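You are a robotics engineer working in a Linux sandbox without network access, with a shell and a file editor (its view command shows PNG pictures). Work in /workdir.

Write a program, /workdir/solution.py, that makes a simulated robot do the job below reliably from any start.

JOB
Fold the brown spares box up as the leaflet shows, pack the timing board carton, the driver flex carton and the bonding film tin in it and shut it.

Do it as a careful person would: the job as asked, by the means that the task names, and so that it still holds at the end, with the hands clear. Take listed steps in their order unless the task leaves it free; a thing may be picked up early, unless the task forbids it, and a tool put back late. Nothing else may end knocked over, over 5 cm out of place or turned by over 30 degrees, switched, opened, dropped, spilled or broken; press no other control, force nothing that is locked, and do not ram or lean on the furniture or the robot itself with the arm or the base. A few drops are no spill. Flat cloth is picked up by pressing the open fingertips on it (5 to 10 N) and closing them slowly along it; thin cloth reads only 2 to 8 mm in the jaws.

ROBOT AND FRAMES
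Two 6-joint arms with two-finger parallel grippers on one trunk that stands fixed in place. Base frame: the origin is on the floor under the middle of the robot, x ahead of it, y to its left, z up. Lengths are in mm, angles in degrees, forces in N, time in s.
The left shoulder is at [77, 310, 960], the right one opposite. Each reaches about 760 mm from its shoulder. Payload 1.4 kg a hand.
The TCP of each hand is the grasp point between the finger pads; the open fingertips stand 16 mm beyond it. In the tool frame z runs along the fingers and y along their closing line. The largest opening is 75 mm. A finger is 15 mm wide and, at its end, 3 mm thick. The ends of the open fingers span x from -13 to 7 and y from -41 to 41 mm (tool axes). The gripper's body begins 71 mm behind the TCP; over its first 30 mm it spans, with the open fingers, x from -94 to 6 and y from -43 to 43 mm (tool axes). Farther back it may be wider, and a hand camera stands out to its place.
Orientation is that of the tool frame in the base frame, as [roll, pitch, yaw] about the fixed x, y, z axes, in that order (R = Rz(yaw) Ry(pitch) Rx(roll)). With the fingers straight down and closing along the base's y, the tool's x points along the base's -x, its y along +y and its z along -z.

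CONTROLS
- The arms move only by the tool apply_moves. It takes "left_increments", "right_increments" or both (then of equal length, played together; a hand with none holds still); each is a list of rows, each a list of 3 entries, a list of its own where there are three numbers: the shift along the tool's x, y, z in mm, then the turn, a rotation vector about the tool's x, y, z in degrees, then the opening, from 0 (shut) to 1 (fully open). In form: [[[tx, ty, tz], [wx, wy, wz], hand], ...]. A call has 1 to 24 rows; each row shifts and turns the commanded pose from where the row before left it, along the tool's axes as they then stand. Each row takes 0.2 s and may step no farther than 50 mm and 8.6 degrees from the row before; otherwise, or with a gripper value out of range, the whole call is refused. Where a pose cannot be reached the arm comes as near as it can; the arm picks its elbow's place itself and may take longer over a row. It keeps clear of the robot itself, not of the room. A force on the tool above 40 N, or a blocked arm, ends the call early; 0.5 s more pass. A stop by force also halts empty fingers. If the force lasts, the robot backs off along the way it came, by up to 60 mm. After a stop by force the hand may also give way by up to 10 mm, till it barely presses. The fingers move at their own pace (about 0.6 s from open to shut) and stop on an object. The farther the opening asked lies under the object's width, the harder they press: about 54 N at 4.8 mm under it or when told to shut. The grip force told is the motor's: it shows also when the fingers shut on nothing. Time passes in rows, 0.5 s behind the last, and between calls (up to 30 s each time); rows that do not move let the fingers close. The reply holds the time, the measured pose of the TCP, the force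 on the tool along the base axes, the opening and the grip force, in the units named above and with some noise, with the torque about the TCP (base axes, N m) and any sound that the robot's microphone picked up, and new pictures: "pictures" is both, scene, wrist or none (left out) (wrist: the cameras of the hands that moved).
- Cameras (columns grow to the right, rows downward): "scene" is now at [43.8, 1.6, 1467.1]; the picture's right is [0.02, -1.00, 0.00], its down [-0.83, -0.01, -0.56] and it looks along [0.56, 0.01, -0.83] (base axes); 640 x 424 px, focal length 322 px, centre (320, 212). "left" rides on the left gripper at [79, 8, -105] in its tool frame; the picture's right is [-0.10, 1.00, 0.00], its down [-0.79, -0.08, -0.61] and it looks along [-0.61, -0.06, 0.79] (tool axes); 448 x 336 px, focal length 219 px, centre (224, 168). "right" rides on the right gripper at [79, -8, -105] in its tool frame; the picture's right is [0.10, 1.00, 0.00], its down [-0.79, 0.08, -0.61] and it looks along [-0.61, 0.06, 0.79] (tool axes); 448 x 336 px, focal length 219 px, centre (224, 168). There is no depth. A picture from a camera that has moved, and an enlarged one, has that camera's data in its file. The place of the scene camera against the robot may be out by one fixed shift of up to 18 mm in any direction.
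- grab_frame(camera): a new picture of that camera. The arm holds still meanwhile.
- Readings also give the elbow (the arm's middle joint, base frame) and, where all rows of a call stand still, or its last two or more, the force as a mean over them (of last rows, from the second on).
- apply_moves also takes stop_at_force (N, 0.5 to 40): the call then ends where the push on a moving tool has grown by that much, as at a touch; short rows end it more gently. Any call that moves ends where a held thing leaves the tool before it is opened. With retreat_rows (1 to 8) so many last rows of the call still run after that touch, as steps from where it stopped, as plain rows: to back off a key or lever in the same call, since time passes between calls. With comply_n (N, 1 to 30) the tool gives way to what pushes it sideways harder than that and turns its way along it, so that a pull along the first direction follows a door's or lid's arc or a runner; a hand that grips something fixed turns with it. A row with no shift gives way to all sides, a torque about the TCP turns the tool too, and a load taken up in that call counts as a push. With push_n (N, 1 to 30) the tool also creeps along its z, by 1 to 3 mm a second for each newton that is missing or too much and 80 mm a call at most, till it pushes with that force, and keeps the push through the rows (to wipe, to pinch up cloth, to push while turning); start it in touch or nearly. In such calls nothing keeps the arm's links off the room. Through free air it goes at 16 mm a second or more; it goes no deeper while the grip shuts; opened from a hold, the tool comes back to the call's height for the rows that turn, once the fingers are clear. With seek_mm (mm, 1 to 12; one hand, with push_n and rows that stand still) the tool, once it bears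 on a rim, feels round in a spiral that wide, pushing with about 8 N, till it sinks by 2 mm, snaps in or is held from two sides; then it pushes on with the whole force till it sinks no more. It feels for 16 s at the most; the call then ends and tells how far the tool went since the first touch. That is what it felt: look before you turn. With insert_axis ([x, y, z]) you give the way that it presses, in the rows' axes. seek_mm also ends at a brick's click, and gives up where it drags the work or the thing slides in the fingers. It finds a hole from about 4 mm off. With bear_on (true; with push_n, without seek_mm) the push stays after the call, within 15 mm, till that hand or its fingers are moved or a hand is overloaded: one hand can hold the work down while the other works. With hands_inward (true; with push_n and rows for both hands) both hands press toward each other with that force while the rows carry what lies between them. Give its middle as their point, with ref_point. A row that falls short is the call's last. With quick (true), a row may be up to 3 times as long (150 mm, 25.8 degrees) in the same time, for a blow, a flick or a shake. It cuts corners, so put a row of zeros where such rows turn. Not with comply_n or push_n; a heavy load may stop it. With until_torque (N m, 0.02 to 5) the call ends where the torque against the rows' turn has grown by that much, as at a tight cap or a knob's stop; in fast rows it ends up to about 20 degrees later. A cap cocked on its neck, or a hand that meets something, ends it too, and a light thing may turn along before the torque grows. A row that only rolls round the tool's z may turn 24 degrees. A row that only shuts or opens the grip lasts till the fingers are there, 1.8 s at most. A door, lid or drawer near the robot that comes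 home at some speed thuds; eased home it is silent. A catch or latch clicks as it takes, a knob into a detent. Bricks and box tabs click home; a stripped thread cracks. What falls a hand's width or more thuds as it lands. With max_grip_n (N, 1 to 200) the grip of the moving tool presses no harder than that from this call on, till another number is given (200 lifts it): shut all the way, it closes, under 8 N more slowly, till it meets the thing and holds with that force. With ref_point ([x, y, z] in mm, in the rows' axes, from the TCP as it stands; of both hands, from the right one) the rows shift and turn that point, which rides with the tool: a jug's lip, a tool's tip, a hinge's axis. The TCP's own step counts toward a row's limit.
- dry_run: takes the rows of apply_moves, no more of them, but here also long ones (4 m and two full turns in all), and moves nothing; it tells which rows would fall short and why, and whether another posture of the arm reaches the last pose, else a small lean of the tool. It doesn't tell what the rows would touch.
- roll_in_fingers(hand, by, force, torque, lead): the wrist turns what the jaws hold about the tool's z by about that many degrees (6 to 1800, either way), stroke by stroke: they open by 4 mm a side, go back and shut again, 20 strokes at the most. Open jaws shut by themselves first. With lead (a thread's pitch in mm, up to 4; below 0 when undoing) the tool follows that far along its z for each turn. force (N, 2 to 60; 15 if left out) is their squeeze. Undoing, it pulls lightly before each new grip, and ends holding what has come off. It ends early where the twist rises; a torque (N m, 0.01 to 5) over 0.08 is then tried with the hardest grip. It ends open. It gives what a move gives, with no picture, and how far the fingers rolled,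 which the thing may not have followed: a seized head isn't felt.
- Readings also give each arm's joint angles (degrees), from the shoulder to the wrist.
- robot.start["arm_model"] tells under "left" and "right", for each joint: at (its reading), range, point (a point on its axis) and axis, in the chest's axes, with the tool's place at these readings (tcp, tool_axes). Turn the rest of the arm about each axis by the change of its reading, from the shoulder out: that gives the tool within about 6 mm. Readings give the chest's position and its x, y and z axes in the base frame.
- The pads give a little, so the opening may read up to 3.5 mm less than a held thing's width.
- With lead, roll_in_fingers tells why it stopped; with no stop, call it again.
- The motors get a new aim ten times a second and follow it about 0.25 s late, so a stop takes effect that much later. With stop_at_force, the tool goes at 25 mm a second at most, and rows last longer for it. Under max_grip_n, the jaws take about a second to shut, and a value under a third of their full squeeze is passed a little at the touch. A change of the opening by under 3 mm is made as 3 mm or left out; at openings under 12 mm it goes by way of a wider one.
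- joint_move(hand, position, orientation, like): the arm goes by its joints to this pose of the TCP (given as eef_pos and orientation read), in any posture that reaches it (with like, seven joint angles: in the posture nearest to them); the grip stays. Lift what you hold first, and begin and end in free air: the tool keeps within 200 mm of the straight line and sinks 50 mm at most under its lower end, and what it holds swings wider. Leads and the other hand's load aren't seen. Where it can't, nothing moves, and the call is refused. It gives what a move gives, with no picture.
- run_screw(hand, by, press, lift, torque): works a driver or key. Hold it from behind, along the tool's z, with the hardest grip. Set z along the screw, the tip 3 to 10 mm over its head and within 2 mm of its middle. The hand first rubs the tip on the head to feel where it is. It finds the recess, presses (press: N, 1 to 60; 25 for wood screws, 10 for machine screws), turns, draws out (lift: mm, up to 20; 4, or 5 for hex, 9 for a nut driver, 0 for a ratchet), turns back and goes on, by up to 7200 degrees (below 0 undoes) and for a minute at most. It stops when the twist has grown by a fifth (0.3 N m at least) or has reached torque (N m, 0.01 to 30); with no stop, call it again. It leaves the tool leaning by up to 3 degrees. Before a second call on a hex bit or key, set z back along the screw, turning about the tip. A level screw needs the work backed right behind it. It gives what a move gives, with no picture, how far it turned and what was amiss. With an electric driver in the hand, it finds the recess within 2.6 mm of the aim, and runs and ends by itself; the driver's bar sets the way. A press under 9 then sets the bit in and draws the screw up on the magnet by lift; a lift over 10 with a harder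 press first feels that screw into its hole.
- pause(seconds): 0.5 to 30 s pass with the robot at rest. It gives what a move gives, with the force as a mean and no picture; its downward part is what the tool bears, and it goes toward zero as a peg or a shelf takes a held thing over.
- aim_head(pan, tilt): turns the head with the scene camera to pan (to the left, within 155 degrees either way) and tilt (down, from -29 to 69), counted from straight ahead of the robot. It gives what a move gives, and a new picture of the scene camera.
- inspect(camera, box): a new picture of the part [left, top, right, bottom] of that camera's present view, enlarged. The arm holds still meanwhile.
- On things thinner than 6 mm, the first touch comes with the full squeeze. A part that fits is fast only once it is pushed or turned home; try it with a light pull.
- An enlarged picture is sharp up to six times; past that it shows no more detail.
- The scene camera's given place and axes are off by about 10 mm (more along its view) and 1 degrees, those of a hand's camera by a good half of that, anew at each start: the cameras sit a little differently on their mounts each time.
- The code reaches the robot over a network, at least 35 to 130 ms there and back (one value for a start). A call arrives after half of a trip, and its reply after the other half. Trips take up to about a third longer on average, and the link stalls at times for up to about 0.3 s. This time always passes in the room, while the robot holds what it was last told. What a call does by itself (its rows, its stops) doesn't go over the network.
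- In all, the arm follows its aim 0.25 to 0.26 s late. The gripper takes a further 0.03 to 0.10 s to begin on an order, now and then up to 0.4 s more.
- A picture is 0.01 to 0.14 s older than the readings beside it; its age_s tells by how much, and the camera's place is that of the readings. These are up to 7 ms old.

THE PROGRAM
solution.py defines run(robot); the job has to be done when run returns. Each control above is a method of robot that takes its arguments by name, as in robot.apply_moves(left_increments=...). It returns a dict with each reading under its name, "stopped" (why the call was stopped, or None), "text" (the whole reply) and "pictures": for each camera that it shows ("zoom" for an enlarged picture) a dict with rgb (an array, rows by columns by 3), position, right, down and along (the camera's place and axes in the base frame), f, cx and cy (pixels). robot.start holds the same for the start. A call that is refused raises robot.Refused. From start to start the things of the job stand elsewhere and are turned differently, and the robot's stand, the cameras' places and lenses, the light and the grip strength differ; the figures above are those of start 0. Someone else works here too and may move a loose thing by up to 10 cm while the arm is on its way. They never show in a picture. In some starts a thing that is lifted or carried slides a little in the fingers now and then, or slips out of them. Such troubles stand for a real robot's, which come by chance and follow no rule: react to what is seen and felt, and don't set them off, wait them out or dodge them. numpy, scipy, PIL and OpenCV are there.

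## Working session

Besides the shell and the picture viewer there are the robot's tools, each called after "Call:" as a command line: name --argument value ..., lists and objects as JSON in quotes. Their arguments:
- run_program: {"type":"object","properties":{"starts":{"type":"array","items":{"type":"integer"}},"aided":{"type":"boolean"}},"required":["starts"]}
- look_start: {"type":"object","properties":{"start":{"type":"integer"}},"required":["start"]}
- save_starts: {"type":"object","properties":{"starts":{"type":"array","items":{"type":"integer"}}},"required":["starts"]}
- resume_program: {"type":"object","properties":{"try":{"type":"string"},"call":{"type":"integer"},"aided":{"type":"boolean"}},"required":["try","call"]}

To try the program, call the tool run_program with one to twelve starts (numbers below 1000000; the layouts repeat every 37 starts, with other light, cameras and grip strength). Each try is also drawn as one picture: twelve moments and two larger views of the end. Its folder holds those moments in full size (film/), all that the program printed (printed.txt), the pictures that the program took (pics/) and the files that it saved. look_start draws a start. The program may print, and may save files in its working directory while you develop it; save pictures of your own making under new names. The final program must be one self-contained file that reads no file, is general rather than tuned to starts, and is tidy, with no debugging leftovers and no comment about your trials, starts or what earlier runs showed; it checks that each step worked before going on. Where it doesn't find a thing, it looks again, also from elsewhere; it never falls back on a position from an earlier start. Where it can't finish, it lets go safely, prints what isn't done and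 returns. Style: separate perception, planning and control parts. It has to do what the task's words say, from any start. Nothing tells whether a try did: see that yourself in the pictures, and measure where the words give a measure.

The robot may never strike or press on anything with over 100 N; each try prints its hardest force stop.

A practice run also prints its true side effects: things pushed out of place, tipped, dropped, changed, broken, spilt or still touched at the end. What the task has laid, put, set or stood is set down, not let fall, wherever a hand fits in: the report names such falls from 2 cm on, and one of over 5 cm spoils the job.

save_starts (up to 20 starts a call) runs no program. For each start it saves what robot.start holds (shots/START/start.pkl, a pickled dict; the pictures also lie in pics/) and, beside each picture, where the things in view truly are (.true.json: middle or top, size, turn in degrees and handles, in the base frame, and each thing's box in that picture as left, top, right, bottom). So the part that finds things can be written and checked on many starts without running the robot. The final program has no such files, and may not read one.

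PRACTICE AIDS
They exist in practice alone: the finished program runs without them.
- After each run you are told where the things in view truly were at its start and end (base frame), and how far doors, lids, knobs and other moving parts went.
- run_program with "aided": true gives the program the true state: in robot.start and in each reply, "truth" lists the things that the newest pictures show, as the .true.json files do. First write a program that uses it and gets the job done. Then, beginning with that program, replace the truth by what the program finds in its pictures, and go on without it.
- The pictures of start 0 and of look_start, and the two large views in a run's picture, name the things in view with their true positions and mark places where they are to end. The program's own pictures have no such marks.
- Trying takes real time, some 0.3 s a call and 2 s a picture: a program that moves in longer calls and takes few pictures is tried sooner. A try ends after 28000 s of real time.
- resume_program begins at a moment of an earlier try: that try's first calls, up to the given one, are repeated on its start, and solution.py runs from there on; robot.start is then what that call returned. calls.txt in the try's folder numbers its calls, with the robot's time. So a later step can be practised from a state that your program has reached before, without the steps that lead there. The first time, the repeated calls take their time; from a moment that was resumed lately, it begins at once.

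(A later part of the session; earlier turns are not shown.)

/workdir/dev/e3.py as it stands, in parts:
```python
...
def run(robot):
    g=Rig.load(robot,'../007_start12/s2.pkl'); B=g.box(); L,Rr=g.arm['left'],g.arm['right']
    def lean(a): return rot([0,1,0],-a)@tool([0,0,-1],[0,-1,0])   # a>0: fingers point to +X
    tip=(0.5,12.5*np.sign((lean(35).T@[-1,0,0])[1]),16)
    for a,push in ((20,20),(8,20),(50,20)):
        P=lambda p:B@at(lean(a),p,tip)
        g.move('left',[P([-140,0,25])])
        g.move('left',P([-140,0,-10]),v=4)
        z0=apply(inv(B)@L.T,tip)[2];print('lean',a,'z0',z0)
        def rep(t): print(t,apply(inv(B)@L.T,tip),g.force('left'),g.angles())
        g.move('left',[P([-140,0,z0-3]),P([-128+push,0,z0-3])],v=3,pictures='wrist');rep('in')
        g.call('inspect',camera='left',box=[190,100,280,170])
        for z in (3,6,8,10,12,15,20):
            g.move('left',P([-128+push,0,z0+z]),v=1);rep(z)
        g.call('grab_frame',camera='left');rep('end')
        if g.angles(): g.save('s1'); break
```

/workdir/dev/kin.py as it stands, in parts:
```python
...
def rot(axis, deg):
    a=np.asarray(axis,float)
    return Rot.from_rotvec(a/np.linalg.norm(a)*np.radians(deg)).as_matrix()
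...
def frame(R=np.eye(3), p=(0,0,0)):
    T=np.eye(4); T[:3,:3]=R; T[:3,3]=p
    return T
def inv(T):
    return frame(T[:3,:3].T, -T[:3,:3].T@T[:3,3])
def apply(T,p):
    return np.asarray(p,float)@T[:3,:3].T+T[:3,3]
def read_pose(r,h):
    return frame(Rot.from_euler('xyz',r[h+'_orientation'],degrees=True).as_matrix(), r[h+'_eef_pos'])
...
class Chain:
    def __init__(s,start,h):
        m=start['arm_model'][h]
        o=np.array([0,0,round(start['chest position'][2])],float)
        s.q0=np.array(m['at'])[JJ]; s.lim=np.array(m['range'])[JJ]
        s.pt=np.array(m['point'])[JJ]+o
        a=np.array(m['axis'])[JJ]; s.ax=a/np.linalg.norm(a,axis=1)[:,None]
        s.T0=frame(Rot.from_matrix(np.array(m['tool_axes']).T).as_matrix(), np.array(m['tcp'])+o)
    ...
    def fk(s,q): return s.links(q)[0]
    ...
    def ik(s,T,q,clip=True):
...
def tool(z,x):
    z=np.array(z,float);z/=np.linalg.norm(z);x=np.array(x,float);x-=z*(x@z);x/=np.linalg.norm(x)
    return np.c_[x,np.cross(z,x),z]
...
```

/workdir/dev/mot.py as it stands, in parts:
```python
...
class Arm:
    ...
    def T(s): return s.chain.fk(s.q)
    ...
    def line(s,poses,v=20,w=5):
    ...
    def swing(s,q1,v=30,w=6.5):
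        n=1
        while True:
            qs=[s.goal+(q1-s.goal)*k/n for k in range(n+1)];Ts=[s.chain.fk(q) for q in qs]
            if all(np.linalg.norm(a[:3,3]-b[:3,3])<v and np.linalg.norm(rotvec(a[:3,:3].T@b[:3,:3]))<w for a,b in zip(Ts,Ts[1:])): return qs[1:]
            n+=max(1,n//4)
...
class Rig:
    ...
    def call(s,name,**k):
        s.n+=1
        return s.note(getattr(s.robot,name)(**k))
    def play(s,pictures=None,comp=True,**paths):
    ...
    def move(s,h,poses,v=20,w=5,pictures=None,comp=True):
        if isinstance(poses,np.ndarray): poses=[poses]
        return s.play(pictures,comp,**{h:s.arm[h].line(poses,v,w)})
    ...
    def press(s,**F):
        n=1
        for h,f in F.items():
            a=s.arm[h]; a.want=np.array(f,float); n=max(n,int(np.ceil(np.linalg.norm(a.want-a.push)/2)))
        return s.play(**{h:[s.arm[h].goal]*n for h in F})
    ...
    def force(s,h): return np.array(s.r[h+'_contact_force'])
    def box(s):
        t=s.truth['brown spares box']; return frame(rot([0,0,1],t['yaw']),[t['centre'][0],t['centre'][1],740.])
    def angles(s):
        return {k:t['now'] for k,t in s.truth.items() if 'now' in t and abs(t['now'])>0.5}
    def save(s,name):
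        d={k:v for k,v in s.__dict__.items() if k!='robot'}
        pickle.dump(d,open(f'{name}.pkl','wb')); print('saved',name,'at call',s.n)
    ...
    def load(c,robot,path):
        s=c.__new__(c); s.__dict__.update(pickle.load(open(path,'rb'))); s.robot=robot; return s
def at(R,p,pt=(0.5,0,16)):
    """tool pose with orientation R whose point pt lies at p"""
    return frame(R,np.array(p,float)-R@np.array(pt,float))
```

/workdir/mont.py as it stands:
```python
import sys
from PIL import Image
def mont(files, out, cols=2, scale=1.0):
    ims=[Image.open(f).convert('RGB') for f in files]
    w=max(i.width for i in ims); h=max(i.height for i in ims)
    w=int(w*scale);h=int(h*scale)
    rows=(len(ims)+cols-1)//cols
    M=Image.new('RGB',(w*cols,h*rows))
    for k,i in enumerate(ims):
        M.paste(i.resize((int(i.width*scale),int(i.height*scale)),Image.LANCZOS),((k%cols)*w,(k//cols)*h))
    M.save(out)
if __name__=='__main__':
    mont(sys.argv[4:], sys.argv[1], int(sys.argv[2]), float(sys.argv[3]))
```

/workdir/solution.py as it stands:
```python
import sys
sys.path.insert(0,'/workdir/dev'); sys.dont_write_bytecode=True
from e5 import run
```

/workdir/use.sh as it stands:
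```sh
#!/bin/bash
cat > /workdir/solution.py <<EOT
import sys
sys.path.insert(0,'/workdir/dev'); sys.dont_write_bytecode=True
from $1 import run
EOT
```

Call:
run_program --starts '[12]' --aided true

```text
start 12: the program ran to its end; ended at 31 s after 15 calls; force stops 0; side effects: spares is still touched; picture: runs/010_start12/film.png
truly, at the start (base frame, mm): brown spares box middle [407.0, 56.0, 741.0], turned -94.0 degrees; timing board carton middle [461.0, 271.0, 749.0], turned -92.0 degrees; brown spares box inside top [408.0, 56.0, 743.0], turned -94.0 degrees; driver flex carton middle [341.0, -255.0, 749.0], turned -70.0 degrees; bonding film tin middle [511.0, -257.0, 749.0], turned -98.0 degrees; brown spares box front wall middle [315.0, 63.0, 741.0], turned to -0.0 degrees (shut 90.0, open 0.0); brown spares box wall top middle [289.0, 65.0, 741.0], turned to -0.0 degrees (shut 90.0, open 0.0); brown spares box inner wall middle [264.0, 66.0, 741.0], turned to 0.0 degrees (shut 90.0, open 0.0); brown spares box left front ear middle [321.0, 172.0, 741.0], turned to -0.0 degrees (shut 90.0, open 0.0); brown spares box left side middle [415.0, 165.0, 741.0], turned to 0.0 degrees (shut 90.0, open 0.0); brown spares box right front ear middle [304.0, -46.0, 741.0], turned to -0.0 degrees (shut 90.0, open 0.0); brown spares box right side middle [398.0, -53.0, 741.0], turned to 0.0 degrees (shut 90.0, open 0.0); brown spares box back wall middle [498.0, 49.0, 741.0], turned to -0.0 degrees (shut 90.0, open 0.0); brown spares box left back ear middle [506.0, 158.0, 741.0], turned to 0.0 degrees (shut 90.0, open 0.0); brown spares box right back ear middle [489.0, -60.0, 741.0], turned to 0.0 degrees (shut 90.0, open 0.0);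 brown spares box lid middle [584.0, 43.0, 741.0], turned to 0.0 degrees (shut 90.0, open 0.0)
truly, at the end (base frame, mm): brown spares box middle [407.0, 56.0, 741.0], turned -94.0 degrees; timing board carton middle [461.0, 271.0, 749.0], turned -92.0 degrees; brown spares box inside top [408.0, 56.0, 743.0], turned -94.0 degrees; driver flex carton middle [341.0, -255.0, 749.0], turned -70.0 degrees; brown spares box left side middle [415.0, 165.0, 741.0], turned to 0.0 degrees (shut 90.0, open 0.0); brown spares box right side middle [398.0, -53.0, 741.0], turned to 0.1 degrees (shut 90.0, open 0.0); brown spares box back wall middle [498.0, 49.0, 741.0], turned to 0.1 degrees (shut 90.0, open 0.0); brown spares box left front ear middle [321.0, 171.0, 742.0], turned to -0.0 degrees (shut 90.0, open 0.0); brown spares box left back ear middle [506.0, 158.0, 742.0], turned to 0.1 degrees (shut 90.0, open 0.0); brown spares box front wall middle [315.0, 63.0, 741.0], turned to 0.0 degrees (shut 90.0, open 0.0); brown spares box right back ear middle [489.0, -60.0, 742.0], turned to 0.1 degrees (shut 90.0, open 0.0); brown spares box right front ear middle [304.0, -46.0, 742.0], turned to 0.0 degrees (shut 90.0, open 0.0); brown spares box wall top middle [289.0, 65.0, 742.0], turned to -0.0 degrees (shut 90.0, open 0.0); brown spares box inner wall middle [264.0, 66.0, 742.0], turned to -0.0 degrees (shut 90.0, open 0.0); brown spares box lid middle [584.0, 43.0, 742.0], turned to -0.0 degrees (shut 90.0, open 0.0); brown spares box left lid wing middle [594.0, 141.0, 742.0], turned to -0.0 degrees (shut 90.0, open 0.0)
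truly, parts that move: brown spares box front wall turns from 90 (shut) to 0 (open) degrees: -0 at the start, -0 to -0 on the way, 0 at the end; brown spares box wall top turns from 90 (shut) to 0 (open) degrees: -0 at the start, -0 to -0 on the way, -0 at the end; brown spares box inner wall turns from 90 (shut) to 0 (open) degrees: 0 at the start, 0 to 0 on the way, -0 at the end; brown spares box left front ear turns from 90 (shut) to 0 (open) degrees: -0 at the start, -0 to -0 on the way, -0 at the end; brown spares box left side turns from 90 (shut) to 0 (open) degrees: 0 at the start, 0 to 8.2 on the way, 0 at the end; brown spares box right front ear turns from 90 (shut) to 0 (open) degrees: -0 at the start, -0 to -0 on the way, 0 at the end; brown spares box right side turns from 90 (shut) to 0 (open) degrees: 0 at the start, 0 to 0.1 on the way, 0.1 at the end; brown spares box back wall turns from 90 (shut) to 0 (open) degrees: -0 at the start, -0 to 0.1 on the way, 0.1 at the end
press [-5.4 -2.9  2.8] [ 1.  -0.1 25.5]
z0 0.1850606968550501
 [-130.1    0.5    0.5] [-1.1 -1.5  0. ] {} [407.0, 56.0, 741.0]
 [-126.7    0.7    0.8] [-10.7  -2.8   4.2] {} [407.0, 56.0, 741.0]
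saved s1 at call 7
0 [-126.8    0.9    1.8] [-8.7 -0.6 -1.7] {} [407.0, 56.0, 741.0]
4 [-126.8    0.9    1.8] [-8.6  0.4 -0.8] {} [407.0, 56.0, 741.0]
8 [-126.8    0.9    1.8] [-10.1   0.4  -1.5] {} [407.0, 56.0, 741.0]
12 [-126.2    0.7    3.2] [-11.1  -0.3  -1.6] {'left side': 1.9} [407.0, 56.0, 741.0]
16 [-126.7    0.9    3.8] [-9.8 -0.1 -1.6] {'left side': 3.3} [407.0, 56.0, 741.0]
20 [-126.7    0.5    6.4] [-8.5  1.9 -1.8] {'left side': 6.2} [407.0, 56.0, 741.0]
30 [-126.6    0.8    7.7] [-10.    0.7  -2.3] {'left side': 8.2} [407.0, 56.0, 741.0]
saved s2 at call 14
off [-135.7   -2.4   21.8] [-0.5  2.9 -0.8] {} [407.0, 56.0, 741.0]
```

```bash
cd /workdir && cat > dev/e6.py <<'EOF'
from mot import *
def lean(a): return rot([0,1,0],-a)@tool([0,0,-1],[0,-1,0])   # a>0: fingers point to +X
def run(robot):
    g=Rig.load(robot,'../010_start12/s1.pkl'); B=g.box(); L,Rr=g.arm['left'],g.arm['right']; Rb=B[:3,:3]
    tip=L.pt; x0,_,z0=apply(inv(B)@L.T,tip)
    def rep(t): print(t,apply(inv(B)@L.T,tip),Rb.T@g.force('left'),g.angles(),g.truth['brown spares box']['centre'])
    for th in (5,10,15,20,25,30,35,40,50,60):
        c,s=np.cos(np.radians(th)),np.sin(np.radians(th))
        L.want=Rb@np.array([c,0,-s*0.8])*10+[0,0,2.5]
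        g.move('left',B@at(lean(15),[x0+45*(1-c),0,z0+45*s],tip),v=1.5);rep(th)
        if th==30: g.save('s30')
    g.save('s2')
    L.want=np.zeros(3)
    g.move('left',B@at(lean(15),[x0-10,0,z0+45*s],tip),v=1.5,pictures='wrist');rep('off')
EOF
./use.sh e6
```

```text
(no output)
```

Call:
resume_program --try "runs/010_start12" --call 7 --aided true

```text
start 12: the program ran to its end; ended at 38 s after 11 calls; force stops 0; side effects: spares is still touched; picture: runs/011_start12/film.png
truly, at the start (base frame, mm): brown spares box middle [407.0, 56.0, 741.0], turned -94.0 degrees; timing board carton middle [461.0, 271.0, 749.0], turned -92.0 degrees; brown spares box inside top [408.0, 56.0, 743.0], turned -94.0 degrees; driver flex carton middle [341.0, -255.0, 749.0], turned -70.0 degrees; bonding film tin middle [511.0, -257.0, 749.0], turned -98.0 degrees; brown spares box front wall middle [315.0, 63.0, 741.0], turned to -0.0 degrees (shut 90.0, open 0.0); brown spares box wall top middle [289.0, 65.0, 741.0], turned to -0.0 degrees (shut 90.0, open 0.0); brown spares box inner wall middle [264.0, 66.0, 741.0], turned to 0.0 degrees (shut 90.0, open 0.0); brown spares box left front ear middle [321.0, 172.0, 741.0], turned to -0.0 degrees (shut 90.0, open 0.0); brown spares box left side middle [415.0, 165.0, 741.0], turned to 0.0 degrees (shut 90.0, open 0.0); brown spares box right front ear middle [304.0, -46.0, 741.0], turned to -0.0 degrees (shut 90.0, open 0.0); brown spares box right side middle [398.0, -53.0, 741.0], turned to 0.0 degrees (shut 90.0, open 0.0); brown spares box back wall middle [498.0, 49.0, 741.0], turned to -0.0 degrees (shut 90.0, open 0.0); brown spares box left back ear middle [506.0, 158.0, 741.0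], turned to 0.0 degrees (shut 90.0, open 0.0); brown spares box right back ear middle [489.0, -60.0, 741.0], turned to 0.0 degrees (shut 90.0, open 0.0); brown spares box lid middle [584.0, 43.0, 741.0], turned to 0.0 degrees (shut 90.0, open 0.0)
truly, at the end (base frame, mm): brown spares box middle [407.0, 56.0, 741.0], turned -94.0 degrees; timing board carton middle [461.0, 271.0, 749.0], turned -92.0 degrees; brown spares box inside top [408.0, 56.0, 743.0], turned -94.0 degrees; driver flex carton middle [341.0, -255.0, 749.0], turned -70.0 degrees; brown spares box left side middle [415.0, 165.0, 741.0], turned to 0.0 degrees (shut 90.0, open 0.0); brown spares box right side middle [398.0, -53.0, 741.0], turned to 0.1 degrees (shut 90.0, open 0.0); brown spares box back wall middle [498.0, 49.0, 741.0], turned to 0.1 degrees (shut 90.0, open 0.0); brown spares box front wall middle [315.0, 63.0, 741.0], turned to 0.0 degrees (shut 90.0, open 0.0); brown spares box left front ear middle [321.0, 172.0, 742.0], turned to -0.0 degrees (shut 90.0, open 0.0); brown spares box left back ear middle [506.0, 158.0, 742.0], turned to 0.1 degrees (shut 90.0, open 0.0); brown spares box right back ear middle [489.0, -59.0, 742.0], turned to 0.1 degrees (shut 90.0, open 0.0); brown spares box right front ear middle [304.0, -46.0, 742.0], turned to 0.0 degrees (shut 90.0, open 0.0); brown spares box wall top middle [289.0, 65.0, 742.0], turned to -0.0 degrees (shut 90.0, open 0.0); brown spares box inner wall middle [264.0, 67.0, 742.0], turned to -0.0 degrees (shut 90.0, open 0.0); brown spares box lid middle [584.0, 43.0, 742.0], turned to -0.0 degrees (shut 90.0, open 0.0); brown spares box right lid wing middle [580.0, -56.0, 742.0], turned to -0.0 degrees (shut 90.0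, open 0.0)
truly, parts that move: brown spares box front wall turns from 90 (shut) to 0 (open) degrees: -0 at the start, -0 to -0 on the way, 0 at the end; brown spares box wall top turns from 90 (shut) to 0 (open) degrees: -0 at the start, -0 to -0 on the way, -0 at the end; brown spares box inner wall turns from 90 (shut) to 0 (open) degrees: 0 at the start, 0 to 0 on the way, -0 at the end; brown spares box left front ear turns from 90 (shut) to 0 (open) degrees: -0 at the start, -0 to -0 on the way, -0 at the end; brown spares box left side turns from 90 (shut) to 0 (open) degrees: 0 at the start, 0 to 11.9 on the way, 0 at the end; brown spares box right front ear turns from 90 (shut) to 0 (open) degrees: -0 at the start, -0 to -0 on the way, 0 at the end; brown spares box right side turns from 90 (shut) to 0 (open) degrees: 0 at the start, 0 to 0.1 on the way, 0.1 at the end; brown spares box back wall turns from 90 (shut) to 0 (open) degrees: -0 at the start, -0 to 0.1 on the way, 0.1 at the end
5 [-126.7    0.9    5.6] [-8.7 -1.2 -1.3] {'left side': 5.2} [407.0, 56.0, 741.0]
10 [-126.7    0.8    6.3] [-9.5 -0.4 -2. ] {'left side': 6.4} [407.0, 56.0, 741.0]
15 [-126.     1.1    8.6] [-9.3  0.7 -2.5] {'left side': 8.9} [407.0, 56.0, 741.0]
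20 [-125.7    0.9   10.7] [-9.7 -1.3 -3.1] {'left side': 11.9} [407.0, 56.0, 741.0]
25 [-83.1  -7.3  22.4] [ 1.3 -0.4 -1.1] {} [407.0, 56.0, 741.0]
30 [-79.3  -2.2  28.7] [ 0.2  0.3 -0.7] {} [407.0, 56.0, 741.0]
saved s30 at call 13
35 [-78.2  -0.4  31.8] [ 0.  -0.3 -1.4] {} [407.0, 56.0, 741.0]
40 [-77.8  -0.1  32.7] [-0.   0.4 -0.7] {} [407.0, 56.0, 741.0]
50 [-81.7   0.2  33.9] [-1.  -1.6 -0.5] {} [407.0, 56.0, 741.0]
60 [-82.4  -0.3  35.6] [-0.5 -0.8 -0.5] {} [407.0, 56.0, 741.0]
saved s2 at call 17
off [-136.    -3.3   39.5] [ 0.5  0.9 -0.9] {} [407.0, 56.0, 741.0]
```

```bash
cd /workdir && cat > dev/e6.py <<'EOF'
from mot import *
def lean(a): return rot([0,1,0],-a)@tool([0,0,-1],[0,-1,0])   # a>0: fingers point to +X
def run(robot):
    g=Rig.load(robot,'../010_start12/s1.pkl'); B=g.box(); L,Rr=g.arm['left'],g.arm['right']; Rb=B[:3,:3]
    tip=L.pt
    g.press(left=Rb@[19,0,0],right=Rb@[-10,0,-26])
    x0,_,z0=apply(inv(B)@L.T,tip)
    def rep(t):
        a=np.radians(g.angles().get('left side',0)); F=-Rb.T@g.force('left')
        print(t,apply(inv(B)@L.T,tip),F,'N,T',np.round([F[0]*np.cos(a)-F[2]*np.sin(a),F[0]*np.sin(a)+F[2]*np.cos(a)],1),g.angles(),g.truth['brown spares box']['centre'])
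    rep('')
    for th in (8,16,22,28,34,40,46,52):
        c,s=np.cos(np.radians(th)),np.sin(np.radians(th))
        L.want=Rb@(np.array([c,0,-s])*19+np.array([s,0,c])*min(th*.4,7))
        g.move('left',B@at(lean(15),[x0+45*(1-c),0,z0+45*s],tip),v=1.5);rep(th)
    g.save('s2')
    L.want=np.zeros(3)
    g.move('left',B@at(lean(15),[x0-10,0,z0+45*s],tip),v=1.5,pictures='wrist');rep('off')
    g.save('s3')
EOF
./use.sh e6
```

```text
(no output)
```

Call:
resume_program --try "runs/010_start12" --call 7 --aided true

```text
start 12: the program ran to its end; ended at 37 s after 10 calls; force stops 0; side effects: spares is still touched; picture: runs/012_start12/film.png
truly, at the start (base frame, mm): brown spares box middle [407.0, 56.0, 741.0], turned -94.0 degrees; timing board carton middle [461.0, 271.0, 749.0], turned -92.0 degrees; brown spares box inside top [408.0, 56.0, 743.0], turned -94.0 degrees; driver flex carton middle [341.0, -255.0, 749.0], turned -70.0 degrees; bonding film tin middle [511.0, -257.0, 749.0], turned -98.0 degrees; brown spares box front wall middle [315.0, 63.0, 741.0], turned to -0.0 degrees (shut 90.0, open 0.0); brown spares box wall top middle [289.0, 65.0, 741.0], turned to -0.0 degrees (shut 90.0, open 0.0); brown spares box inner wall middle [264.0, 66.0, 741.0], turned to 0.0 degrees (shut 90.0, open 0.0); brown spares box left front ear middle [321.0, 172.0, 741.0], turned to -0.0 degrees (shut 90.0, open 0.0); brown spares box left side middle [415.0, 165.0, 741.0], turned to 0.0 degrees (shut 90.0, open 0.0); brown spares box right front ear middle [304.0, -46.0, 741.0], turned to -0.0 degrees (shut 90.0, open 0.0); brown spares box right side middle [398.0, -53.0, 741.0], turned to 0.0 degrees (shut 90.0, open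 0.0); brown spares box back wall middle [498.0, 49.0, 741.0], turned to -0.0 degrees (shut 90.0, open 0.0); brown spares box left back ear middle [506.0, 158.0, 741.0], turned to 0.0 degrees (shut 90.0, open 0.0); brown spares box right back ear middle [489.0, -60.0, 741.0], turned to 0.0 degrees (shut 90.0, open 0.0); brown spares box lid middle [584.0, 43.0, 741.0], turned to 0.0 degrees (shut 90.0, open 0.0)
truly, at the end (base frame, mm): brown spares box middle [407.0, 56.0, 741.0], turned -94.0 degrees; timing board carton middle [461.0, 271.0, 749.0], turned -92.0 degrees; brown spares box inside top [408.0, 56.0, 743.0], turned -94.0 degrees; driver flex carton middle [341.0, -255.0, 749.0], turned -70.0 degrees; brown spares box left side middle [414.0, 159.0, 757.0], turned to 43.1 degrees (shut 90.0, open 0.0); brown spares box right side middle [399.0, -52.0, 741.0], turned to 0.1 degrees (shut 90.0, open 0.0); brown spares box back wall middle [498.0, 50.0, 741.0], turned to 0.1 degrees (shut 90.0, open 0.0); brown spares box left front ear middle [320.0, 166.0, 757.0], turned to -0.0 degrees (shut 90.0, open 0.0); brown spares box front wall middle [315.0, 63.0, 742.0], turned to 0.0 degrees (shut 90.0, open 0.0); brown spares box left back ear middle [505.0, 152.0, 757.0], turned to 0.1 degrees (shut 90.0, open 0.0); brown spares box right back ear middle [490.0, -59.0, 742.0], turned to 0.1 degrees (shut 90.0, open 0.0); brown spares box right front ear middle [305.0, -45.0, 742.0], turned to 0.0 degrees (shut 90.0, open 0.0); brown spares box wall top middle [289.0, 65.0, 742.0], turned to -0.0 degrees (shut 90.0, open 0.0); brown spares box inner wall middle [264.0, 67.0, 742.0], turned to -0.0 degrees (shut 90.0, open 0.0); brown spares box lid middle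 [584.0, 43.0, 742.0], turned to -0.0 degrees (shut 90.0, open 0.0); brown spares box right lid wing middle [580.0, -55.0, 742.0], turned to -0.0 degrees (shut 90.0, open 0.0)
truly, parts that move: brown spares box front wall turns from 90 (shut) to 0 (open) degrees: -0 at the start, -0 to -0 on the way, 0 at the end; brown spares box wall top turns from 90 (shut) to 0 (open) degrees: -0 at the start, -0 to -0 on the way, -0 at the end; brown spares box inner wall turns from 90 (shut) to 0 (open) degrees: 0 at the start, 0 to 0 on the way, -0 at the end; brown spares box left front ear turns from 90 (shut) to 0 (open) degrees: -0 at the start, -0 to -0 on the way, -0 at the end; brown spares box left side turns from 90 (shut) to 0 (open) degrees: 0 at the start, 0 to 48 on the way, 43.1 at the end; brown spares box right front ear turns from 90 (shut) to 0 (open) degrees: -0 at the start, -0 to -0 on the way, 0 at the end; brown spares box right side turns from 90 (shut) to 0 (open) degrees: 0 at the start, 0 to 0.1 on the way, 0.1 at the end; brown spares box back wall turns from 90 (shut) to 0 (open) degrees: -0 at the start, -0 to 0.1 on the way, 0.1 at the end
 [-123.5    0.7    1.3] [18.8  2.9 -2.2] N,T [18.8 -2.2] {} [407.0, 56.0, 741.0]
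8 [-122.8    0.7    8. ] [18.1  0.3  1.6] N,T [17.8  3.9] {'left side': 7.2} [407.0, 56.0, 741.0]
16 [-120.     1.2   17.3] [20.3 -0.2 -0.7] N,T [19.3  6.2] {'left side': 19.7} [407.0, 56.0, 741.0]
22 [-109.7    0.7   34.3] [ 17.6   1.5 -11.2] N,T [20.1  5.6] {'left side': 48.0} [407.0, 56.0, 741.0]
28 [-21.7   1.3  56.5] [-0.1 -0.4  0.2] N,T [-0.2  0.1] {'left side': 43.1} [407.0, 56.0, 741.0]
34 [-21.9   0.6  55.8] [ 0.7 -0.1  0. ] N,T [0.5 0.5] {'left side': 43.1} [407.0, 56.0, 741.0]
40 [-22.8  -0.   52.2] [-0.3 -0.   0.5] N,T [-0.6  0.2] {'left side': 43.1} [407.0, 56.0, 741.0]
46 [-25.7  -0.3  50.1] [-0.2  0.2 -1.3] N,T [ 0.7 -1.1] {'left side': 43.1} [407.0, 56.0, 741.0]
52 [-28.3  -1.1  46.7] [0.3 1.4 0.2] N,T [0.1 0.4] {'left side': 43.1} [407.0, 56.0, 741.0]
saved s2 at call 16
off [-131.8   -4.3   36.3] [ 0.3 -2.2  0.9] N,T [-0.4  0.8] {'left side': 43.1} [407.0, 56.0, 741.0]
saved s3 at call 17
```

```bash
cd /workdir && cat > dev/e7.py <<'EOF'
from mot import *
def lean(a): return rot([0,1,0],-a)@tool([0,0,-1],[0,-1,0])   # a>0: fingers point to +X
def run(robot):
    g=Rig.load(robot,'../012_start12/s3.pkl'); B=g.box(); L,Rr=g.arm['left'],g.arm['right']; Rb=B[:3,:3]
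    g.press(right=Rb@[-3,0,-22])
    L.grip=0; tip=np.array([0.5,0,16]); L.pt=tip
    def rep(t):
        a=np.radians(g.angles().get('left side',0)); F=-Rb.T@g.force('left')
        print(t,apply(inv(B)@L.T,tip),F,'N,T',np.round([F[0]*np.cos(a)-F[2]*np.sin(a),F[0]*np.sin(a)+F[2]*np.cos(a)],1),g.angles(),g.truth['brown spares box']['centre'])
    def arc(th,r=33):
        c,s=np.cos(np.radians(th)),np.sin(np.radians(th))
        return B@at(lean(35),[-86.5-r*c-2*s,0,1.5+r*s-2*c],tip)
    g.move('left',[B@at(lean(35),[-140,0,14],tip),arc(25)],v=5);rep('')
    last=43
    for top in (70,90,110,130):
        for th in np.linspace(last,top,4):
            c,s=np.cos(np.radians(th)),np.sin(np.radians(th))
            L.want=Rb@np.array([s,0,c])*(7 if th>last else 0)
            g.move('left',arc(th),v=2);rep(round(th))
        L.want=np.zeros(3)
        g.move('left',[arc(top-15),arc(top-30),arc(top-42)],v=3);rep('off')
        g.call('pause',seconds=10);rep('10s')
        last=g.angles()['left side']-3
    g.call('pause',seconds=30);rep('30s')
    g.call('grab_frame',camera='left')
    g.save('s3')
EOF
./use.sh e7
```

```text
(no output)
```

Call:
resume_program --try "runs/012_start12" --call 17 --aided true

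```text
start 12: the program ran to its end; ended at 151 s after 28 calls; force stops 0; side effects: spares is still touched; picture: runs/013_start12/film.png
truly, at the start (base frame, mm): brown spares box middle [407.0, 56.0, 741.0], turned -94.0 degrees; timing board carton middle [461.0, 271.0, 749.0], turned -92.0 degrees; brown spares box inside top [408.0, 56.0, 743.0], turned -94.0 degrees; driver flex carton middle [341.0, -255.0, 749.0], turned -70.0 degrees; bonding film tin middle [511.0, -257.0, 749.0], turned -98.0 degrees; brown spares box front wall middle [315.0, 63.0, 741.0], turned to -0.0 degrees (shut 90.0, open 0.0); brown spares box wall top middle [289.0, 65.0, 741.0], turned to -0.0 degrees (shut 90.0, open 0.0); brown spares box inner wall middle [264.0, 66.0, 741.0], turned to 0.0 degrees (shut 90.0, open 0.0); brown spares box left front ear middle [321.0, 172.0, 741.0], turned to -0.0 degrees (shut 90.0, open 0.0); brown spares box left side middle [415.0, 165.0, 741.0], turned to 0.0 degrees (shut 90.0, open 0.0); brown spares box right front ear middle [304.0, -46.0, 741.0], turned to -0.0 degrees (shut 90.0, open 0.0); brown spares box right side middle [398.0, -53.0, 741.0], turned to 0.0 degrees (shut 90.0, open 0.0); brown spares box back wall middle [498.0, 49.0, 741.0], turned to -0.0 degrees (shut 90.0, open 0.0); brown spares box left back ear middle [506.0, 158.0, 741.0], turned to 0.0 degrees (shut 90.0, open 0.0); brown spares box right back ear middle [489.0, -60.0, 741.0], turned to 0.0 degrees (shut 90.0, open 0.0); brown spares box lid middle [584.0, 43.0, 741.0], turned to 0.0 degrees (shut 90.0, open 0.0)
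truly, at the end (base frame, mm): brown spares box middle [407.0, 57.0, 741.0], turned -94.0 degrees; timing board carton middle [461.0, 271.0, 749.0], turned -92.0 degrees; brown spares box inside top [408.0, 57.0, 743.0], turned -94.0 degrees; driver flex carton middle [341.0, -255.0, 749.0], turned -70.0 degrees; brown spares box left side middle [414.0, 158.0, 759.0], turned to 50.1 degrees (shut 90.0, open 0.0); brown spares box right side middle [399.0, -51.0, 742.0], turned to 0.2 degrees (shut 90.0, open 0.0); brown spares box left back ear middle [505.0, 151.0, 759.0], turned to 0.1 degrees (shut 90.0, open 0.0); brown spares box back wall middle [498.0, 51.0, 741.0], turned to 0.1 degrees (shut 90.0, open 0.0); brown spares box left front ear middle [320.0, 165.0, 759.0], turned to -0.0 degrees (shut 90.0, open 0.0); brown spares box front wall middle [315.0, 64.0, 742.0], turned to 0.0 degrees (shut 90.0, open 0.0); brown spares box right back ear middle [490.0, -58.0, 742.0], turned to 0.2 degrees (shut 90.0, open 0.0); brown spares box right front ear middle [305.0, -44.0, 742.0], turned to -0.0 degrees (shut 90.0, open 0.0); brown spares box wall top middle [289.0, 66.0, 742.0], turned to -0.0 degrees (shut 90.0, open 0.0); brown spares box inner wall middle [264.0, 68.0, 742.0], turned to -0.0 degrees (shut 90.0, open 0.0); brown spares box lid middle [584.0, 44.0, 742.0], turned to -0.1 degrees (shut 90.0, open 0.0); brown spares box left lid wing middle [595.0, 143.0, 742.0], turned to -0.0 degrees (shut 90.0, open 0.0)
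truly, parts that move: brown spares box front wall turns from 90 (shut) to 0 (open) degrees: -0 at the start, -0 to -0 on the way, 0 at the end; brown spares box wall top turns from 90 (shut) to 0 (open) degrees: -0 at the start, -0 to -0 on the way, -0 at the end; brown spares box inner wall turns from 90 (shut) to 0 (open) degrees: 0 at the start, 0 to 0 on the way, -0 at the end; brown spares box left front ear turns from 90 (shut) to 0 (open) degrees: -0 at the start, -0 to -0 on the way, -0 at the end; brown spares box left side turns from 90 (shut) to 0 (open) degrees: 0 at the start, 0 to 111.5 on the way, 50.1 at the end; brown spares box right front ear turns from 90 (shut) to 0 (open) degrees: -0 at the start, -0 to -0 on the way, -0 at the end; brown spares box right side turns from 90 (shut) to 0 (open) degrees: 0 at the start, 0 to 0.2 on the way, 0.2 at the end; brown spares box back wall turns from 90 (shut) to 0 (open) degrees: -0 at the start, -0 to 0.1 on the way, 0.1 at the end
 43.1} [407.0, 57.0, 741.0]
43 [-112.    -3.4   19. ] [ 1.  -1.4  0.8] N,T [0.1 1.3] {'left side': 47.3} [407.0, 57.0, 741.0]
52 [-96.1  -4.3  32.4] [ 1.8 -0.4  2.2] N,T [-1.6  2.3] {'left side': 74.8} [407.0, 57.0, 741.0]
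61 [-89.   -3.5  39.2] [ 2.6 -1.4  1.8] N,T [-1.7  2.7] {'left side': 87.9} [407.0, 57.0, 741.0]
70 [-84.1  -3.5  40.9] [ 3.5 -1.3  1.9] N,T [-2.2  3.3] {'left side': 94.6} [407.0, 57.0, 741.0]
off [-116.7    2.3   15.7] [-1.   0.8  0. ] N,T [-0.6 -0.7] {'left side': 48.0} [407.0, 57.0, 741.0]
10s [-117.3    2.8   15.4] [-0.6  1.1 -0.3] N,T [-0.2 -0.6] {'left side': 48.0} [407.0, 57.0, 741.0]
45 [-111.3    3.1   24.3] [ 1.3 -0.8  1.9] N,T [-0.7  2.2] {'left side': 51.6} [407.0, 57.0, 741.0]
60 [-87.1   0.6  42.1] [ 3.8 -0.9  0.8] N,T [-0.9  3.8] {'left side': 90.8} [407.0, 57.0, 741.0]
75 [-77.7  -0.6  45.1] [ 3.1 -1.   0.3] N,T [-0.9  2.9] {'left side': 101.9} [407.0, 57.0, 741.0]
90 [-69.2  -1.3  44. ] [ 2.7 -0.1  0.3] N,T [-1.3  2.4] {'left side': 111.5} [407.0, 57.0, 741.0]
off [-109.5   -1.1   38.1] [ 3.   2.  -5.7] N,T [ 6.4 -0.3] {'left side': 60.2} [407.0, 57.0, 741.0]
10s [-110.5   -0.8   37.6] [ 1.9  2.5 -5.3] N,T [ 5.5 -1.2] {'left side': 58.1} [407.0, 57.0, 741.0]
55 [-107.3   -0.9   39.7] [ 3.5  0.  -3.5] N,T [4.7 1.5] {'left side': 62.9} [407.0, 57.0, 741.0]
73 [-69.5  -1.9  51.2] [ 0.7 -1.7  0.9] N,T [-0.4  1.1] {'left side': 58.3} [407.0, 57.0, 741.0]
92 [-59.1  -3.9  49.1] [-0.6 -0.9  1. ] N,T [-1.2 -0. ] {'left side': 58.3} [407.0, 57.0, 741.0]
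110 [-54.5  -2.3  41.6] [ 0.7  0.5 -1.7] N,T [ 1.8 -0.3] {'left side': 58.3} [407.0, 57.0, 741.0]
off [-98.3   0.5  33.4] [-0.7  0.4 -0.4] N,T [-0.  -0.8] {'left side': 58.3} [407.0, 57.0, 741.0]
10s [-99.3   1.1  32.8] [-0.6  0.9  0. ] N,T [-0.3 -0.5] {'left side': 58.3} [407.0, 57.0, 741.0]
55 [-105.7    0.6   29.3] [-1.4  2.  -1.4] N,T [ 0.2 -2. ] {'left side': 50.4} [407.0, 57.0, 741.0]
80 [-67.1  -2.5  48.7] [ 1.2 -1.8  0.4] N,T [0.5 1.2] {'left side': 50.1} [407.0, 57.0, 741.0]
105 [-56.4  -2.4  44.8] [1.2 0.7 0.1] N,T [0.7 1. ] {'left side': 50.1} [407.0, 57.0, 741.0]
130 [-54.1  -5.7  23.5] [-0.   0.5 -0.6] N,T [ 0.4 -0.4] {'left side': 50.1} [407.0, 57.0, 741.0]
off [-87.6   0.4  36.3] [-0.3  0.4  0.8] N,T [-0.8  0.3] {'left side': 50.1} [407.0, 57.0, 741.0]
10s [-88.1   1.6  37.2] [-0.5 -0.2  0.8] N,T [-0.9  0.1] {'left side': 50.1} [407.0, 57.0, 741.0]
30s [-88.7   3.5  38.3] [-0.3 -0.1  0.9] N,T [-0.9  0.4] {'left side': 50.1} [407.0, 57.0, 741.0]
saved s3 at call 45
```

```bash
cd /workdir && cat > dev/e7.py <<'EOF'
from mot import *
def lean(a): return rot([0,1,0],-a)@tool([0,0,-1],[0,-1,0])   # a>0: fingers point to +X
def run(robot):
    g=Rig.load(robot,'../012_start12/s3.pkl'); B=g.box(); L,Rr=g.arm['left'],g.arm['right']; Rb=B[:3,:3]
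    g.press(right=Rb@[-3,0,-22])
    L.grip=0; tip=np.array([0.5,0,16]); L.pt=tip
    def rep(t):
        a=np.radians(g.angles().get('left side',0)); F=-Rb.T@g.force('left')
        print(t,apply(inv(B)@L.T,tip),'N,T',np.round([F[0]*np.cos(a)-F[2]*np.sin(a),F[0]*np.sin(a)+F[2]*np.cos(a)],1),g.angles())
    def arc(th,r=31):
        c,s=np.cos(np.radians(th)),np.sin(np.radians(th))
        return B@at(lean(35 if th<110 else 35-(th-110)*.4),[-86.5+4-r*c-2*s,0,1.5+r*s-2*c],tip)
    g.move('left',[B@at(lean(35),[-140,0,14],tip),arc(25)],v=5);rep('')
    last=43
    for top in (80,110,135,155,180):
        for th in np.linspace(last,top,3)[1:]:
            c,s=np.cos(np.radians(th)),np.sin(np.radians(th))
            L.want=Rb@np.array([s,0,c])*2.5
            g.move('left',[arc(t) for t in np.linspace(last,th,5)],v=3);rep(round(th)); last=th
        L.want=np.zeros(3)
        g.move('left',[arc(t) for t in np.linspace(top,top*.5-20,8)],v=4);rep('off');last=top*.5-20
    g.call('pause',seconds=30);rep('30s')
    g.call('grab_frame',camera='left')
    g.save('s3')
EOF
./use.sh e7
```

```text
(no output)
```

Call:
resume_program --try "runs/012_start12" --call 17 --aided true

```text
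start 12: the program ran to its end; ended at 123 s after 19 calls; force stops 0; side effects: spares is still touched; picture: runs/014_start12/film.png
truly, at the start (base frame, mm): brown spares box middle [407.0, 56.0, 741.0], turned -94.0 degrees; timing board carton middle [461.0, 271.0, 749.0], turned -92.0 degrees; brown spares box inside top [408.0, 56.0, 743.0], turned -94.0 degrees; driver flex carton middle [341.0, -255.0, 749.0], turned -70.0 degrees; bonding film tin middle [511.0, -257.0, 749.0], turned -98.0 degrees; brown spares box front wall middle [315.0, 63.0, 741.0], turned to -0.0 degrees (shut 90.0, open 0.0); brown spares box wall top middle [289.0, 65.0, 741.0], turned to -0.0 degrees (shut 90.0, open 0.0); brown spares box inner wall middle [264.0, 66.0, 741.0], turned to 0.0 degrees (shut 90.0, open 0.0); brown spares box left front ear middle [321.0, 172.0, 741.0], turned to -0.0 degrees (shut 90.0, open 0.0); brown spares box left side middle [415.0, 165.0, 741.0], turned to 0.0 degrees (shut 90.0, open 0.0); brown spares box right front ear middle [304.0, -46.0, 741.0], turned to -0.0 degrees (shut 90.0, open 0.0); brown spares box right side middle [398.0, -53.0, 741.0], turned to 0.0 degrees (shut 90.0, open 0.0); brown spares box back wall middle [498.0, 49.0, 741.0], turned to -0.0 degrees (shut 90.0, open 0.0); brown spares box left back ear middle [506.0, 158.0, 741.0], turned to 0.0 degrees (shut 90.0, open 0.0); brown spares box right back ear middle [489.0, -60.0, 741.0], turned to 0.0 degrees (shut 90.0, open 0.0); brown spares box lid middle [584.0, 43.0, 741.0], turned to 0.0 degrees (shut 90.0, open 0.0)
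truly, at the end (base frame, mm): brown spares box middle [407.0, 57.0, 741.0], turned -94.0 degrees; timing board carton middle [461.0, 271.0, 749.0], turned -92.0 degrees; brown spares box inside top [408.0, 57.0, 743.0], turned -94.0 degrees; driver flex carton middle [341.0, -255.0, 749.0], turned -70.0 degrees; brown spares box left side middle [413.0, 147.0, 764.0], turned to 79.8 degrees (shut 90.0, open 0.0); brown spares box right side middle [399.0, -52.0, 742.0], turned to 0.2 degrees (shut 90.0, open 0.0); brown spares box left back ear middle [504.0, 141.0, 763.0], turned to -1.1 degrees (shut 90.0, open 0.0); brown spares box back wall middle [498.0, 50.0, 741.0], turned to 0.1 degrees (shut 90.0, open 0.0); brown spares box left front ear middle [319.0, 155.0, 764.0], turned to -1.0 degrees (shut 90.0, open 0.0); brown spares box front wall middle [315.0, 64.0, 742.0], turned to 0.0 degrees (shut 90.0, open 0.0); brown spares box right back ear middle [490.0, -58.0, 742.0], turned to 0.2 degrees (shut 90.0, open 0.0); brown spares box right front ear middle [305.0, -45.0, 742.0], turned to -0.0 degrees (shut 90.0, open 0.0); brown spares box wall top middle [289.0, 66.0, 742.0], turned to -0.0 degrees (shut 90.0, open 0.0); brown spares box inner wall middle [264.0, 67.0, 742.0], turned to -0.0 degrees (shut 90.0, open 0.0); brown spares box lid middle [584.0, 44.0, 742.0], turned to -0.1 degrees (shut 90.0, open 0.0); brown spares box left lid wing middle [594.0, 143.0, 742.0], turned to -0.0 degrees (shut 90.0, open 0.0)
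truly, parts that move: brown spares box front wall turns from 90 (shut) to 0 (open) degrees: -0 at the start, -0 to -0 on the way, 0 at the end; brown spares box wall top turns from 90 (shut) to 0 (open) degrees: -0 at the start, -0 to -0 on the way, -0 at the end; brown spares box inner wall turns from 90 (shut) to 0 (open) degrees: 0 at the start, 0 to 0 on the way, -0 at the end; brown spares box left front ear turns from 90 (shut) to 0 (open) degrees: -0 at the start, -12.4 to -0 on the way, -1 at the end; brown spares box left side turns from 90 (shut) to 0 (open) degrees: 0 at the start, 0 to 140.5 on the way, 79.8 at the end; brown spares box right front ear turns from 90 (shut) to 0 (open) degrees: -0 at the start, -0 to -0 on the way, -0 at the end; brown spares box right side turns from 90 (shut) to 0 (open) degrees: 0 at the start, 0 to 0.2 on the way, 0.2 at the end; brown spares box back wall turns from 90 (shut) to 0 (open) degrees: -0 at the start, -0 to 0.1 on the way, 0.1 at the end
 [-112.8   -0.3   12.6] N,T [1.2 0.8] {'left side': 43.3}
62 [-97.1  -2.3  26.8] N,T [-0.6  3.2] {'left side': 70.2}
80 [-93.1  -1.4  27.9] N,T [-1.3  3.4] {'left side': 78.5}
off [-114.1    0.6    9.7] N,T [ 0.3 -1.4] {'left side': 43.1}
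65 [-96.3   0.3  30.3] N,T [-1.2  2.5] {'left side': 73.5}
110 [-81.    0.3  28.9] N,T [1.3 4.8] {'left side': 102.8}
off [-109.8    2.2   18.3] N,T [ 0.9 -1.4] {'left side': 53.1}
85 [-88.    1.1  29.9] N,T [-2.   3.5] {'left side': 89.5}
135 [-72.9  -0.1  23.2] N,T [-2.1  4.8] {'left side': 124.7}
off [-106.6    2.1   24.2] N,T [ 0.5 -0.5] {'left side': 63.9}
101 [-79.4   0.4  30.3] N,T [-2.3  2.3] {'left side': 106.2}
155 [-71.8  -2.1  18.2] N,T [0.1 7.8] {'left front ear': -1.5, 'left side': 135.3, 'left back ear': -1.5}
off [-102.9   -0.6   26.3] N,T [ 0.1 -1.2] {'left front ear': -1.3, 'left side': 72.4, 'left back ear': -1.4}
119 [-72.7  -1.7  26.2] N,T [-2.3  1.9] {'left front ear': -1.3, 'left side': 120.9, 'left back ear': -1.4}
180 [-67.6  -3.2  19.6] N,T [ 4.3 10.2] {'left front ear': -12.4, 'left side': 140.5, 'left back ear': -12.4}
off [-97.1  -0.4  28.3] N,T [ 0.1 -0.1] {'left front ear': -1.1, 'left side': 79.8, 'left back ear': -1.1}
30s [-97.2   0.7  28.6] N,T [0.2 0.1] {'left front ear': -1.0, 'left side': 79.8, 'left back ear': -1.1}
saved s3 at call 36
```

```bash
cd /workdir
cat > dev/vis.py <<'EOF'
import numpy as np, cv2
from scipy import ndimage
from kin import *
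CARD=2.7
def _sym(half): return half+[(-x,y) for x,y in half[::-1]]
def _mir(p): return [(-x,y) for x,y in p[::-1]]
_side=[(86.5,-65.8),(131.7,-65.8),(131.7,65.8),(86.5,65.8)]
_fear=[(89.9,-65.8),(89.9,-123.6),(119.8,-123.6),(129.7,-103.4),(129.7,-65.8)]
_bear=[(89.9,65.8),(129.7,65.8),(129.7,98.5),(120.1,117.8),(89.9,117.8)]
_wing=[(82,120.4),(89.3,121.8),(97.9,128.3),(107.8,140.5),(119.3,160.8),(119.3,220.8),(82,236)]
# name: parent, point on the crease, axis, outline (counter-clockwise)
PANELS={
 'base':(None,None,None,_sym([(86.5,-69),(86.5,69)])),
 'front':('base',(0,-69),(-1,0),_sym([(88,-114.2),(88,-74),(86.8,-69)])),
 'top':('front',(0,-114.2),(-1,0),_sym([(83.5,-120.9),(83.9,-114.2)])),
 'inner':('top',(0,-120.9),(-1,0),_sym([(29.9,-162.7),(31.8,-165.7),(63.3,-165.7),(65.1,-162.7),(81,-162.7),(83.5,-120.9)])),
 'back':('base',(0,69),(1,0),_sym([(86.5,69),(86.5,113.8)])),
 'lid':('back',(0,113.8),(1,0),_sym([(82.9,113.8),(82.9,241.8)])),
 'flap':('lid',(0,241.8),(1,0),_sym([(77.1,241.8),(65.7,278.8)])),
}
for _s,_f in ((1,list),(-1,_mir)):
    PANELS['side',_s]=('base',(86.5*_s,0),(0,-_s),_f(_side))
    PANELS['fear',_s]=(('side',_s),(0,-65.8),(-1,0),_f(_fear))
    PANELS['bear',_s]=(('side',_s),(0,65.8),(1,0),_f(_bear))
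    PANELS['wing',_s]=('lid',(82*_s,0),(0,-_s),_f(_wing))
SLOTS=[[(29.4,-64),(29.4,-59.8),(66.1,-59.8),(66.1,-64)]]; SLOTS.append(_mir(SLOTS[0]))
def panel_frames(ang):
    F={'base':np.eye(4)}
    for k,(par,pt,ax,_) in PANELS.items():
        if par is None: continue
        c=np.array([*pt,CARD/2]); R=rot([*ax,0],ang.get(k,0.))
        F[k]=F[par]@frame(R,c-R@c)
    return F
def _inside(p):
    return any(cv2.pointPolygonTest(np.float32(v[3]),(float(p[0]),float(p[1])),True)>-0.01 for v in PANELS.values()) and not any(cv2.pointPolygonTest(np.float32(s),(float(p[0]),float(p[1])),False)>0 for s in SLOTS)
def _rim():
    out=[]
    for k,poly in [(k,v[3]) for k,v in PANELS.items()]+[('base',s) for s in SLOTS]:
        for i,(a,b) in enumerate(zip(np.array(poly,float),np.roll(poly,-1,0))):
            L=np.linalg.norm(b-a); t=(b-a)/L; n=np.array([t[1],-t[0]])
            if L<8: continue
            m=max(1,int(L/5))
            for u in 2.5+(L-5)*(np.arange(m)+.5)/m:
                p=a+t*u
                if not _inside(p+n*1.2): out.append((k,p,n,i,_inside(p+n*6)))
    return out
RIM=_rim()
class View:
    def __init__(s,pic):
        s.rgb=pic['rgb']; s.f=pic['f']; s.c=np.array([pic['cx'],pic['cy']])-0.5
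        R=Rot.from_matrix(np.c_[pic['right'],pic['down'],pic['along']]).as_matrix()
        s.T=frame(R,pic['position'])
        a=s.rgb.astype(np.float32); s.brown=cv2.GaussianBlur(a[...,0]-a[...,2],(0,0),0.7)
    def project(s,P,T=None):
        d=apply(inv(s.T if T is None else T),P)
        return s.c+s.f*d[...,:2]/np.maximum(d[...,2:],1)
    def sample(s,img,uv,fill=np.nan):
        return ndimage.map_coordinates(img,[uv[...,1],uv[...,0]],order=1,cval=fill)
def nudge(x):
    return frame(Rot.from_rotvec(np.radians(x[3:6])).as_matrix(),x[:3])
def edge_hits(v,T,P,N,reach):
    """P rim points, N outward normals, T camera pose, all in one frame"""
    u=v.project(P,T); t=v.project(P+np.cross([0,0,1],N),T)-u; o=v.project(P+N,T)-u
    n=np.c_[t[:,1],-t[:,0]]; n/=np.linalg.norm(n,axis=1)[:,None]+1e-9; n*=np.sign((n*o).sum(1))[:,None]
    d=np.arange(-reach-1,reach+1.01,.5)
    prof=v.sample(v.brown,u[:,None]+d[None,:,None]*n[:,None])
    gr=np.nan_to_num(prof[:,:-4]-prof[:,4:]); k=np.clip(gr.argmax(1),1,gr.shape[1]-2); i=np.arange(len(k))
    a,b,c=gr[i,k-1],gr[i,k],gr[i,k+1]
    off=d[k+2]+0.5*np.clip(0.5*(a-c)/np.minimum(a-2*b+c,-1e-6),-1,1)
    ok=np.isfinite(prof).all(1)&(b>8)&(b>=a)&(b>=c)
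    return u+off[:,None]*n,n,ok
def fit_camera(v,T,hidden=None,reaches=(20,12,6,3,2,2)):
    P=np.array([[*r[1],CARD] for r in RIM]);N=np.array([[*r[2],0] for r in RIM]);slit=np.array([r[4] for r in RIM])
    for reach in reaches:
        hit,n,ok=edge_hits(v,T,P,N,reach)
        if reach>3: ok&=~slit
        if hidden is not None: ok&=v.sample(hidden,hit,1)<.1
        if ok.sum()<20: return T,ok,None,None
        res=lambda x:((v.project(P[ok],T@nudge(x))-hit[ok])*n[ok]).sum(1)
        x=np.zeros(6)
        for it in range(8):
            r=res(x);J=np.array([(res(x+e*1e-3)-r)/1e-3 for e in np.eye(6)]).T
            sc=max(0.3,reach*0.5*0.7**it);w=1/(1+(r/sc)**2)**2
            H=J.T@(J*w[:,None]); x=x-np.linalg.solve(H+np.diag([1,1,1,9,9,9])*(1e-3 if reach<7 else .03),J.T@(w*r))
        T=T@nudge(x)
    R=np.full(len(P),np.nan);R[ok]=res(np.zeros(6))
    return T,ok,R,H
EOF
cat > dev/e8.py <<'EOF'
from mot import *
def run(robot):
    g=Rig(robot); B=g.box(); rng=np.random.default_rng(3); D=[]
    for h,sg in (('left',1),('right',-1)):
        g.play(**{k:g.arm[k].line([frame(tool([0,0,-1],[-1,0,0]),[260,440*s,960])]) for k,s in (('left',1),('right',-1))})
        if h=='left':
            D.append(('scene',None,None,g.call('grab_frame',camera='scene')['pictures']['scene']))
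        a=g.arm[h]; k=0
        while k<14:
            R=rot([0,0,1],rng.uniform(-90,50)*sg)@rot([1,0,0],rng.uniform(-35,35))@rot([0,1,0],rng.uniform(-25,30))@tool([0,0,-1],[-1,0,0])
            c=apply(B,[rng.uniform(-40,40),rng.uniform(-40,60),0]); 
            look=R@np.array([-0.4,0,.92])
            T=frame(R,c-look*rng.uniform(190,270)-R@[79,0,-105])
            q,e=a.chain.ik(T,a.goal)
            if e>.1 or apply(T,[[0,40,16],[0,-40,16],[-94,0,-71]])[:,2].min()<790 or T[1,3]*sg<-60 or (np.minimum(q-a.chain.lim[:,0],a.chain.lim[:,1]-q)<5).any(): continue
            qs=a.swing(q)
            if min(a.chain.fk(x)[2,3] for x in qs)<800: continue
            a.grip=75 if k%7 else (0 if k else 40)
            r=g.play(pictures='wrist',**{h:qs+[q]*2}); k+=1
            D.append((h,a.q.copy(),dict(T=read_pose(r,h),lead=a.lead.copy(),cmd=a.cmd.copy(),w=r[h+'_grip_width']),r['pictures'][h]))
    pickle.dump((robot.start,B,D),open('d.pkl','wb'))
EOF
./use.sh e8
```

```text
(no output)
```

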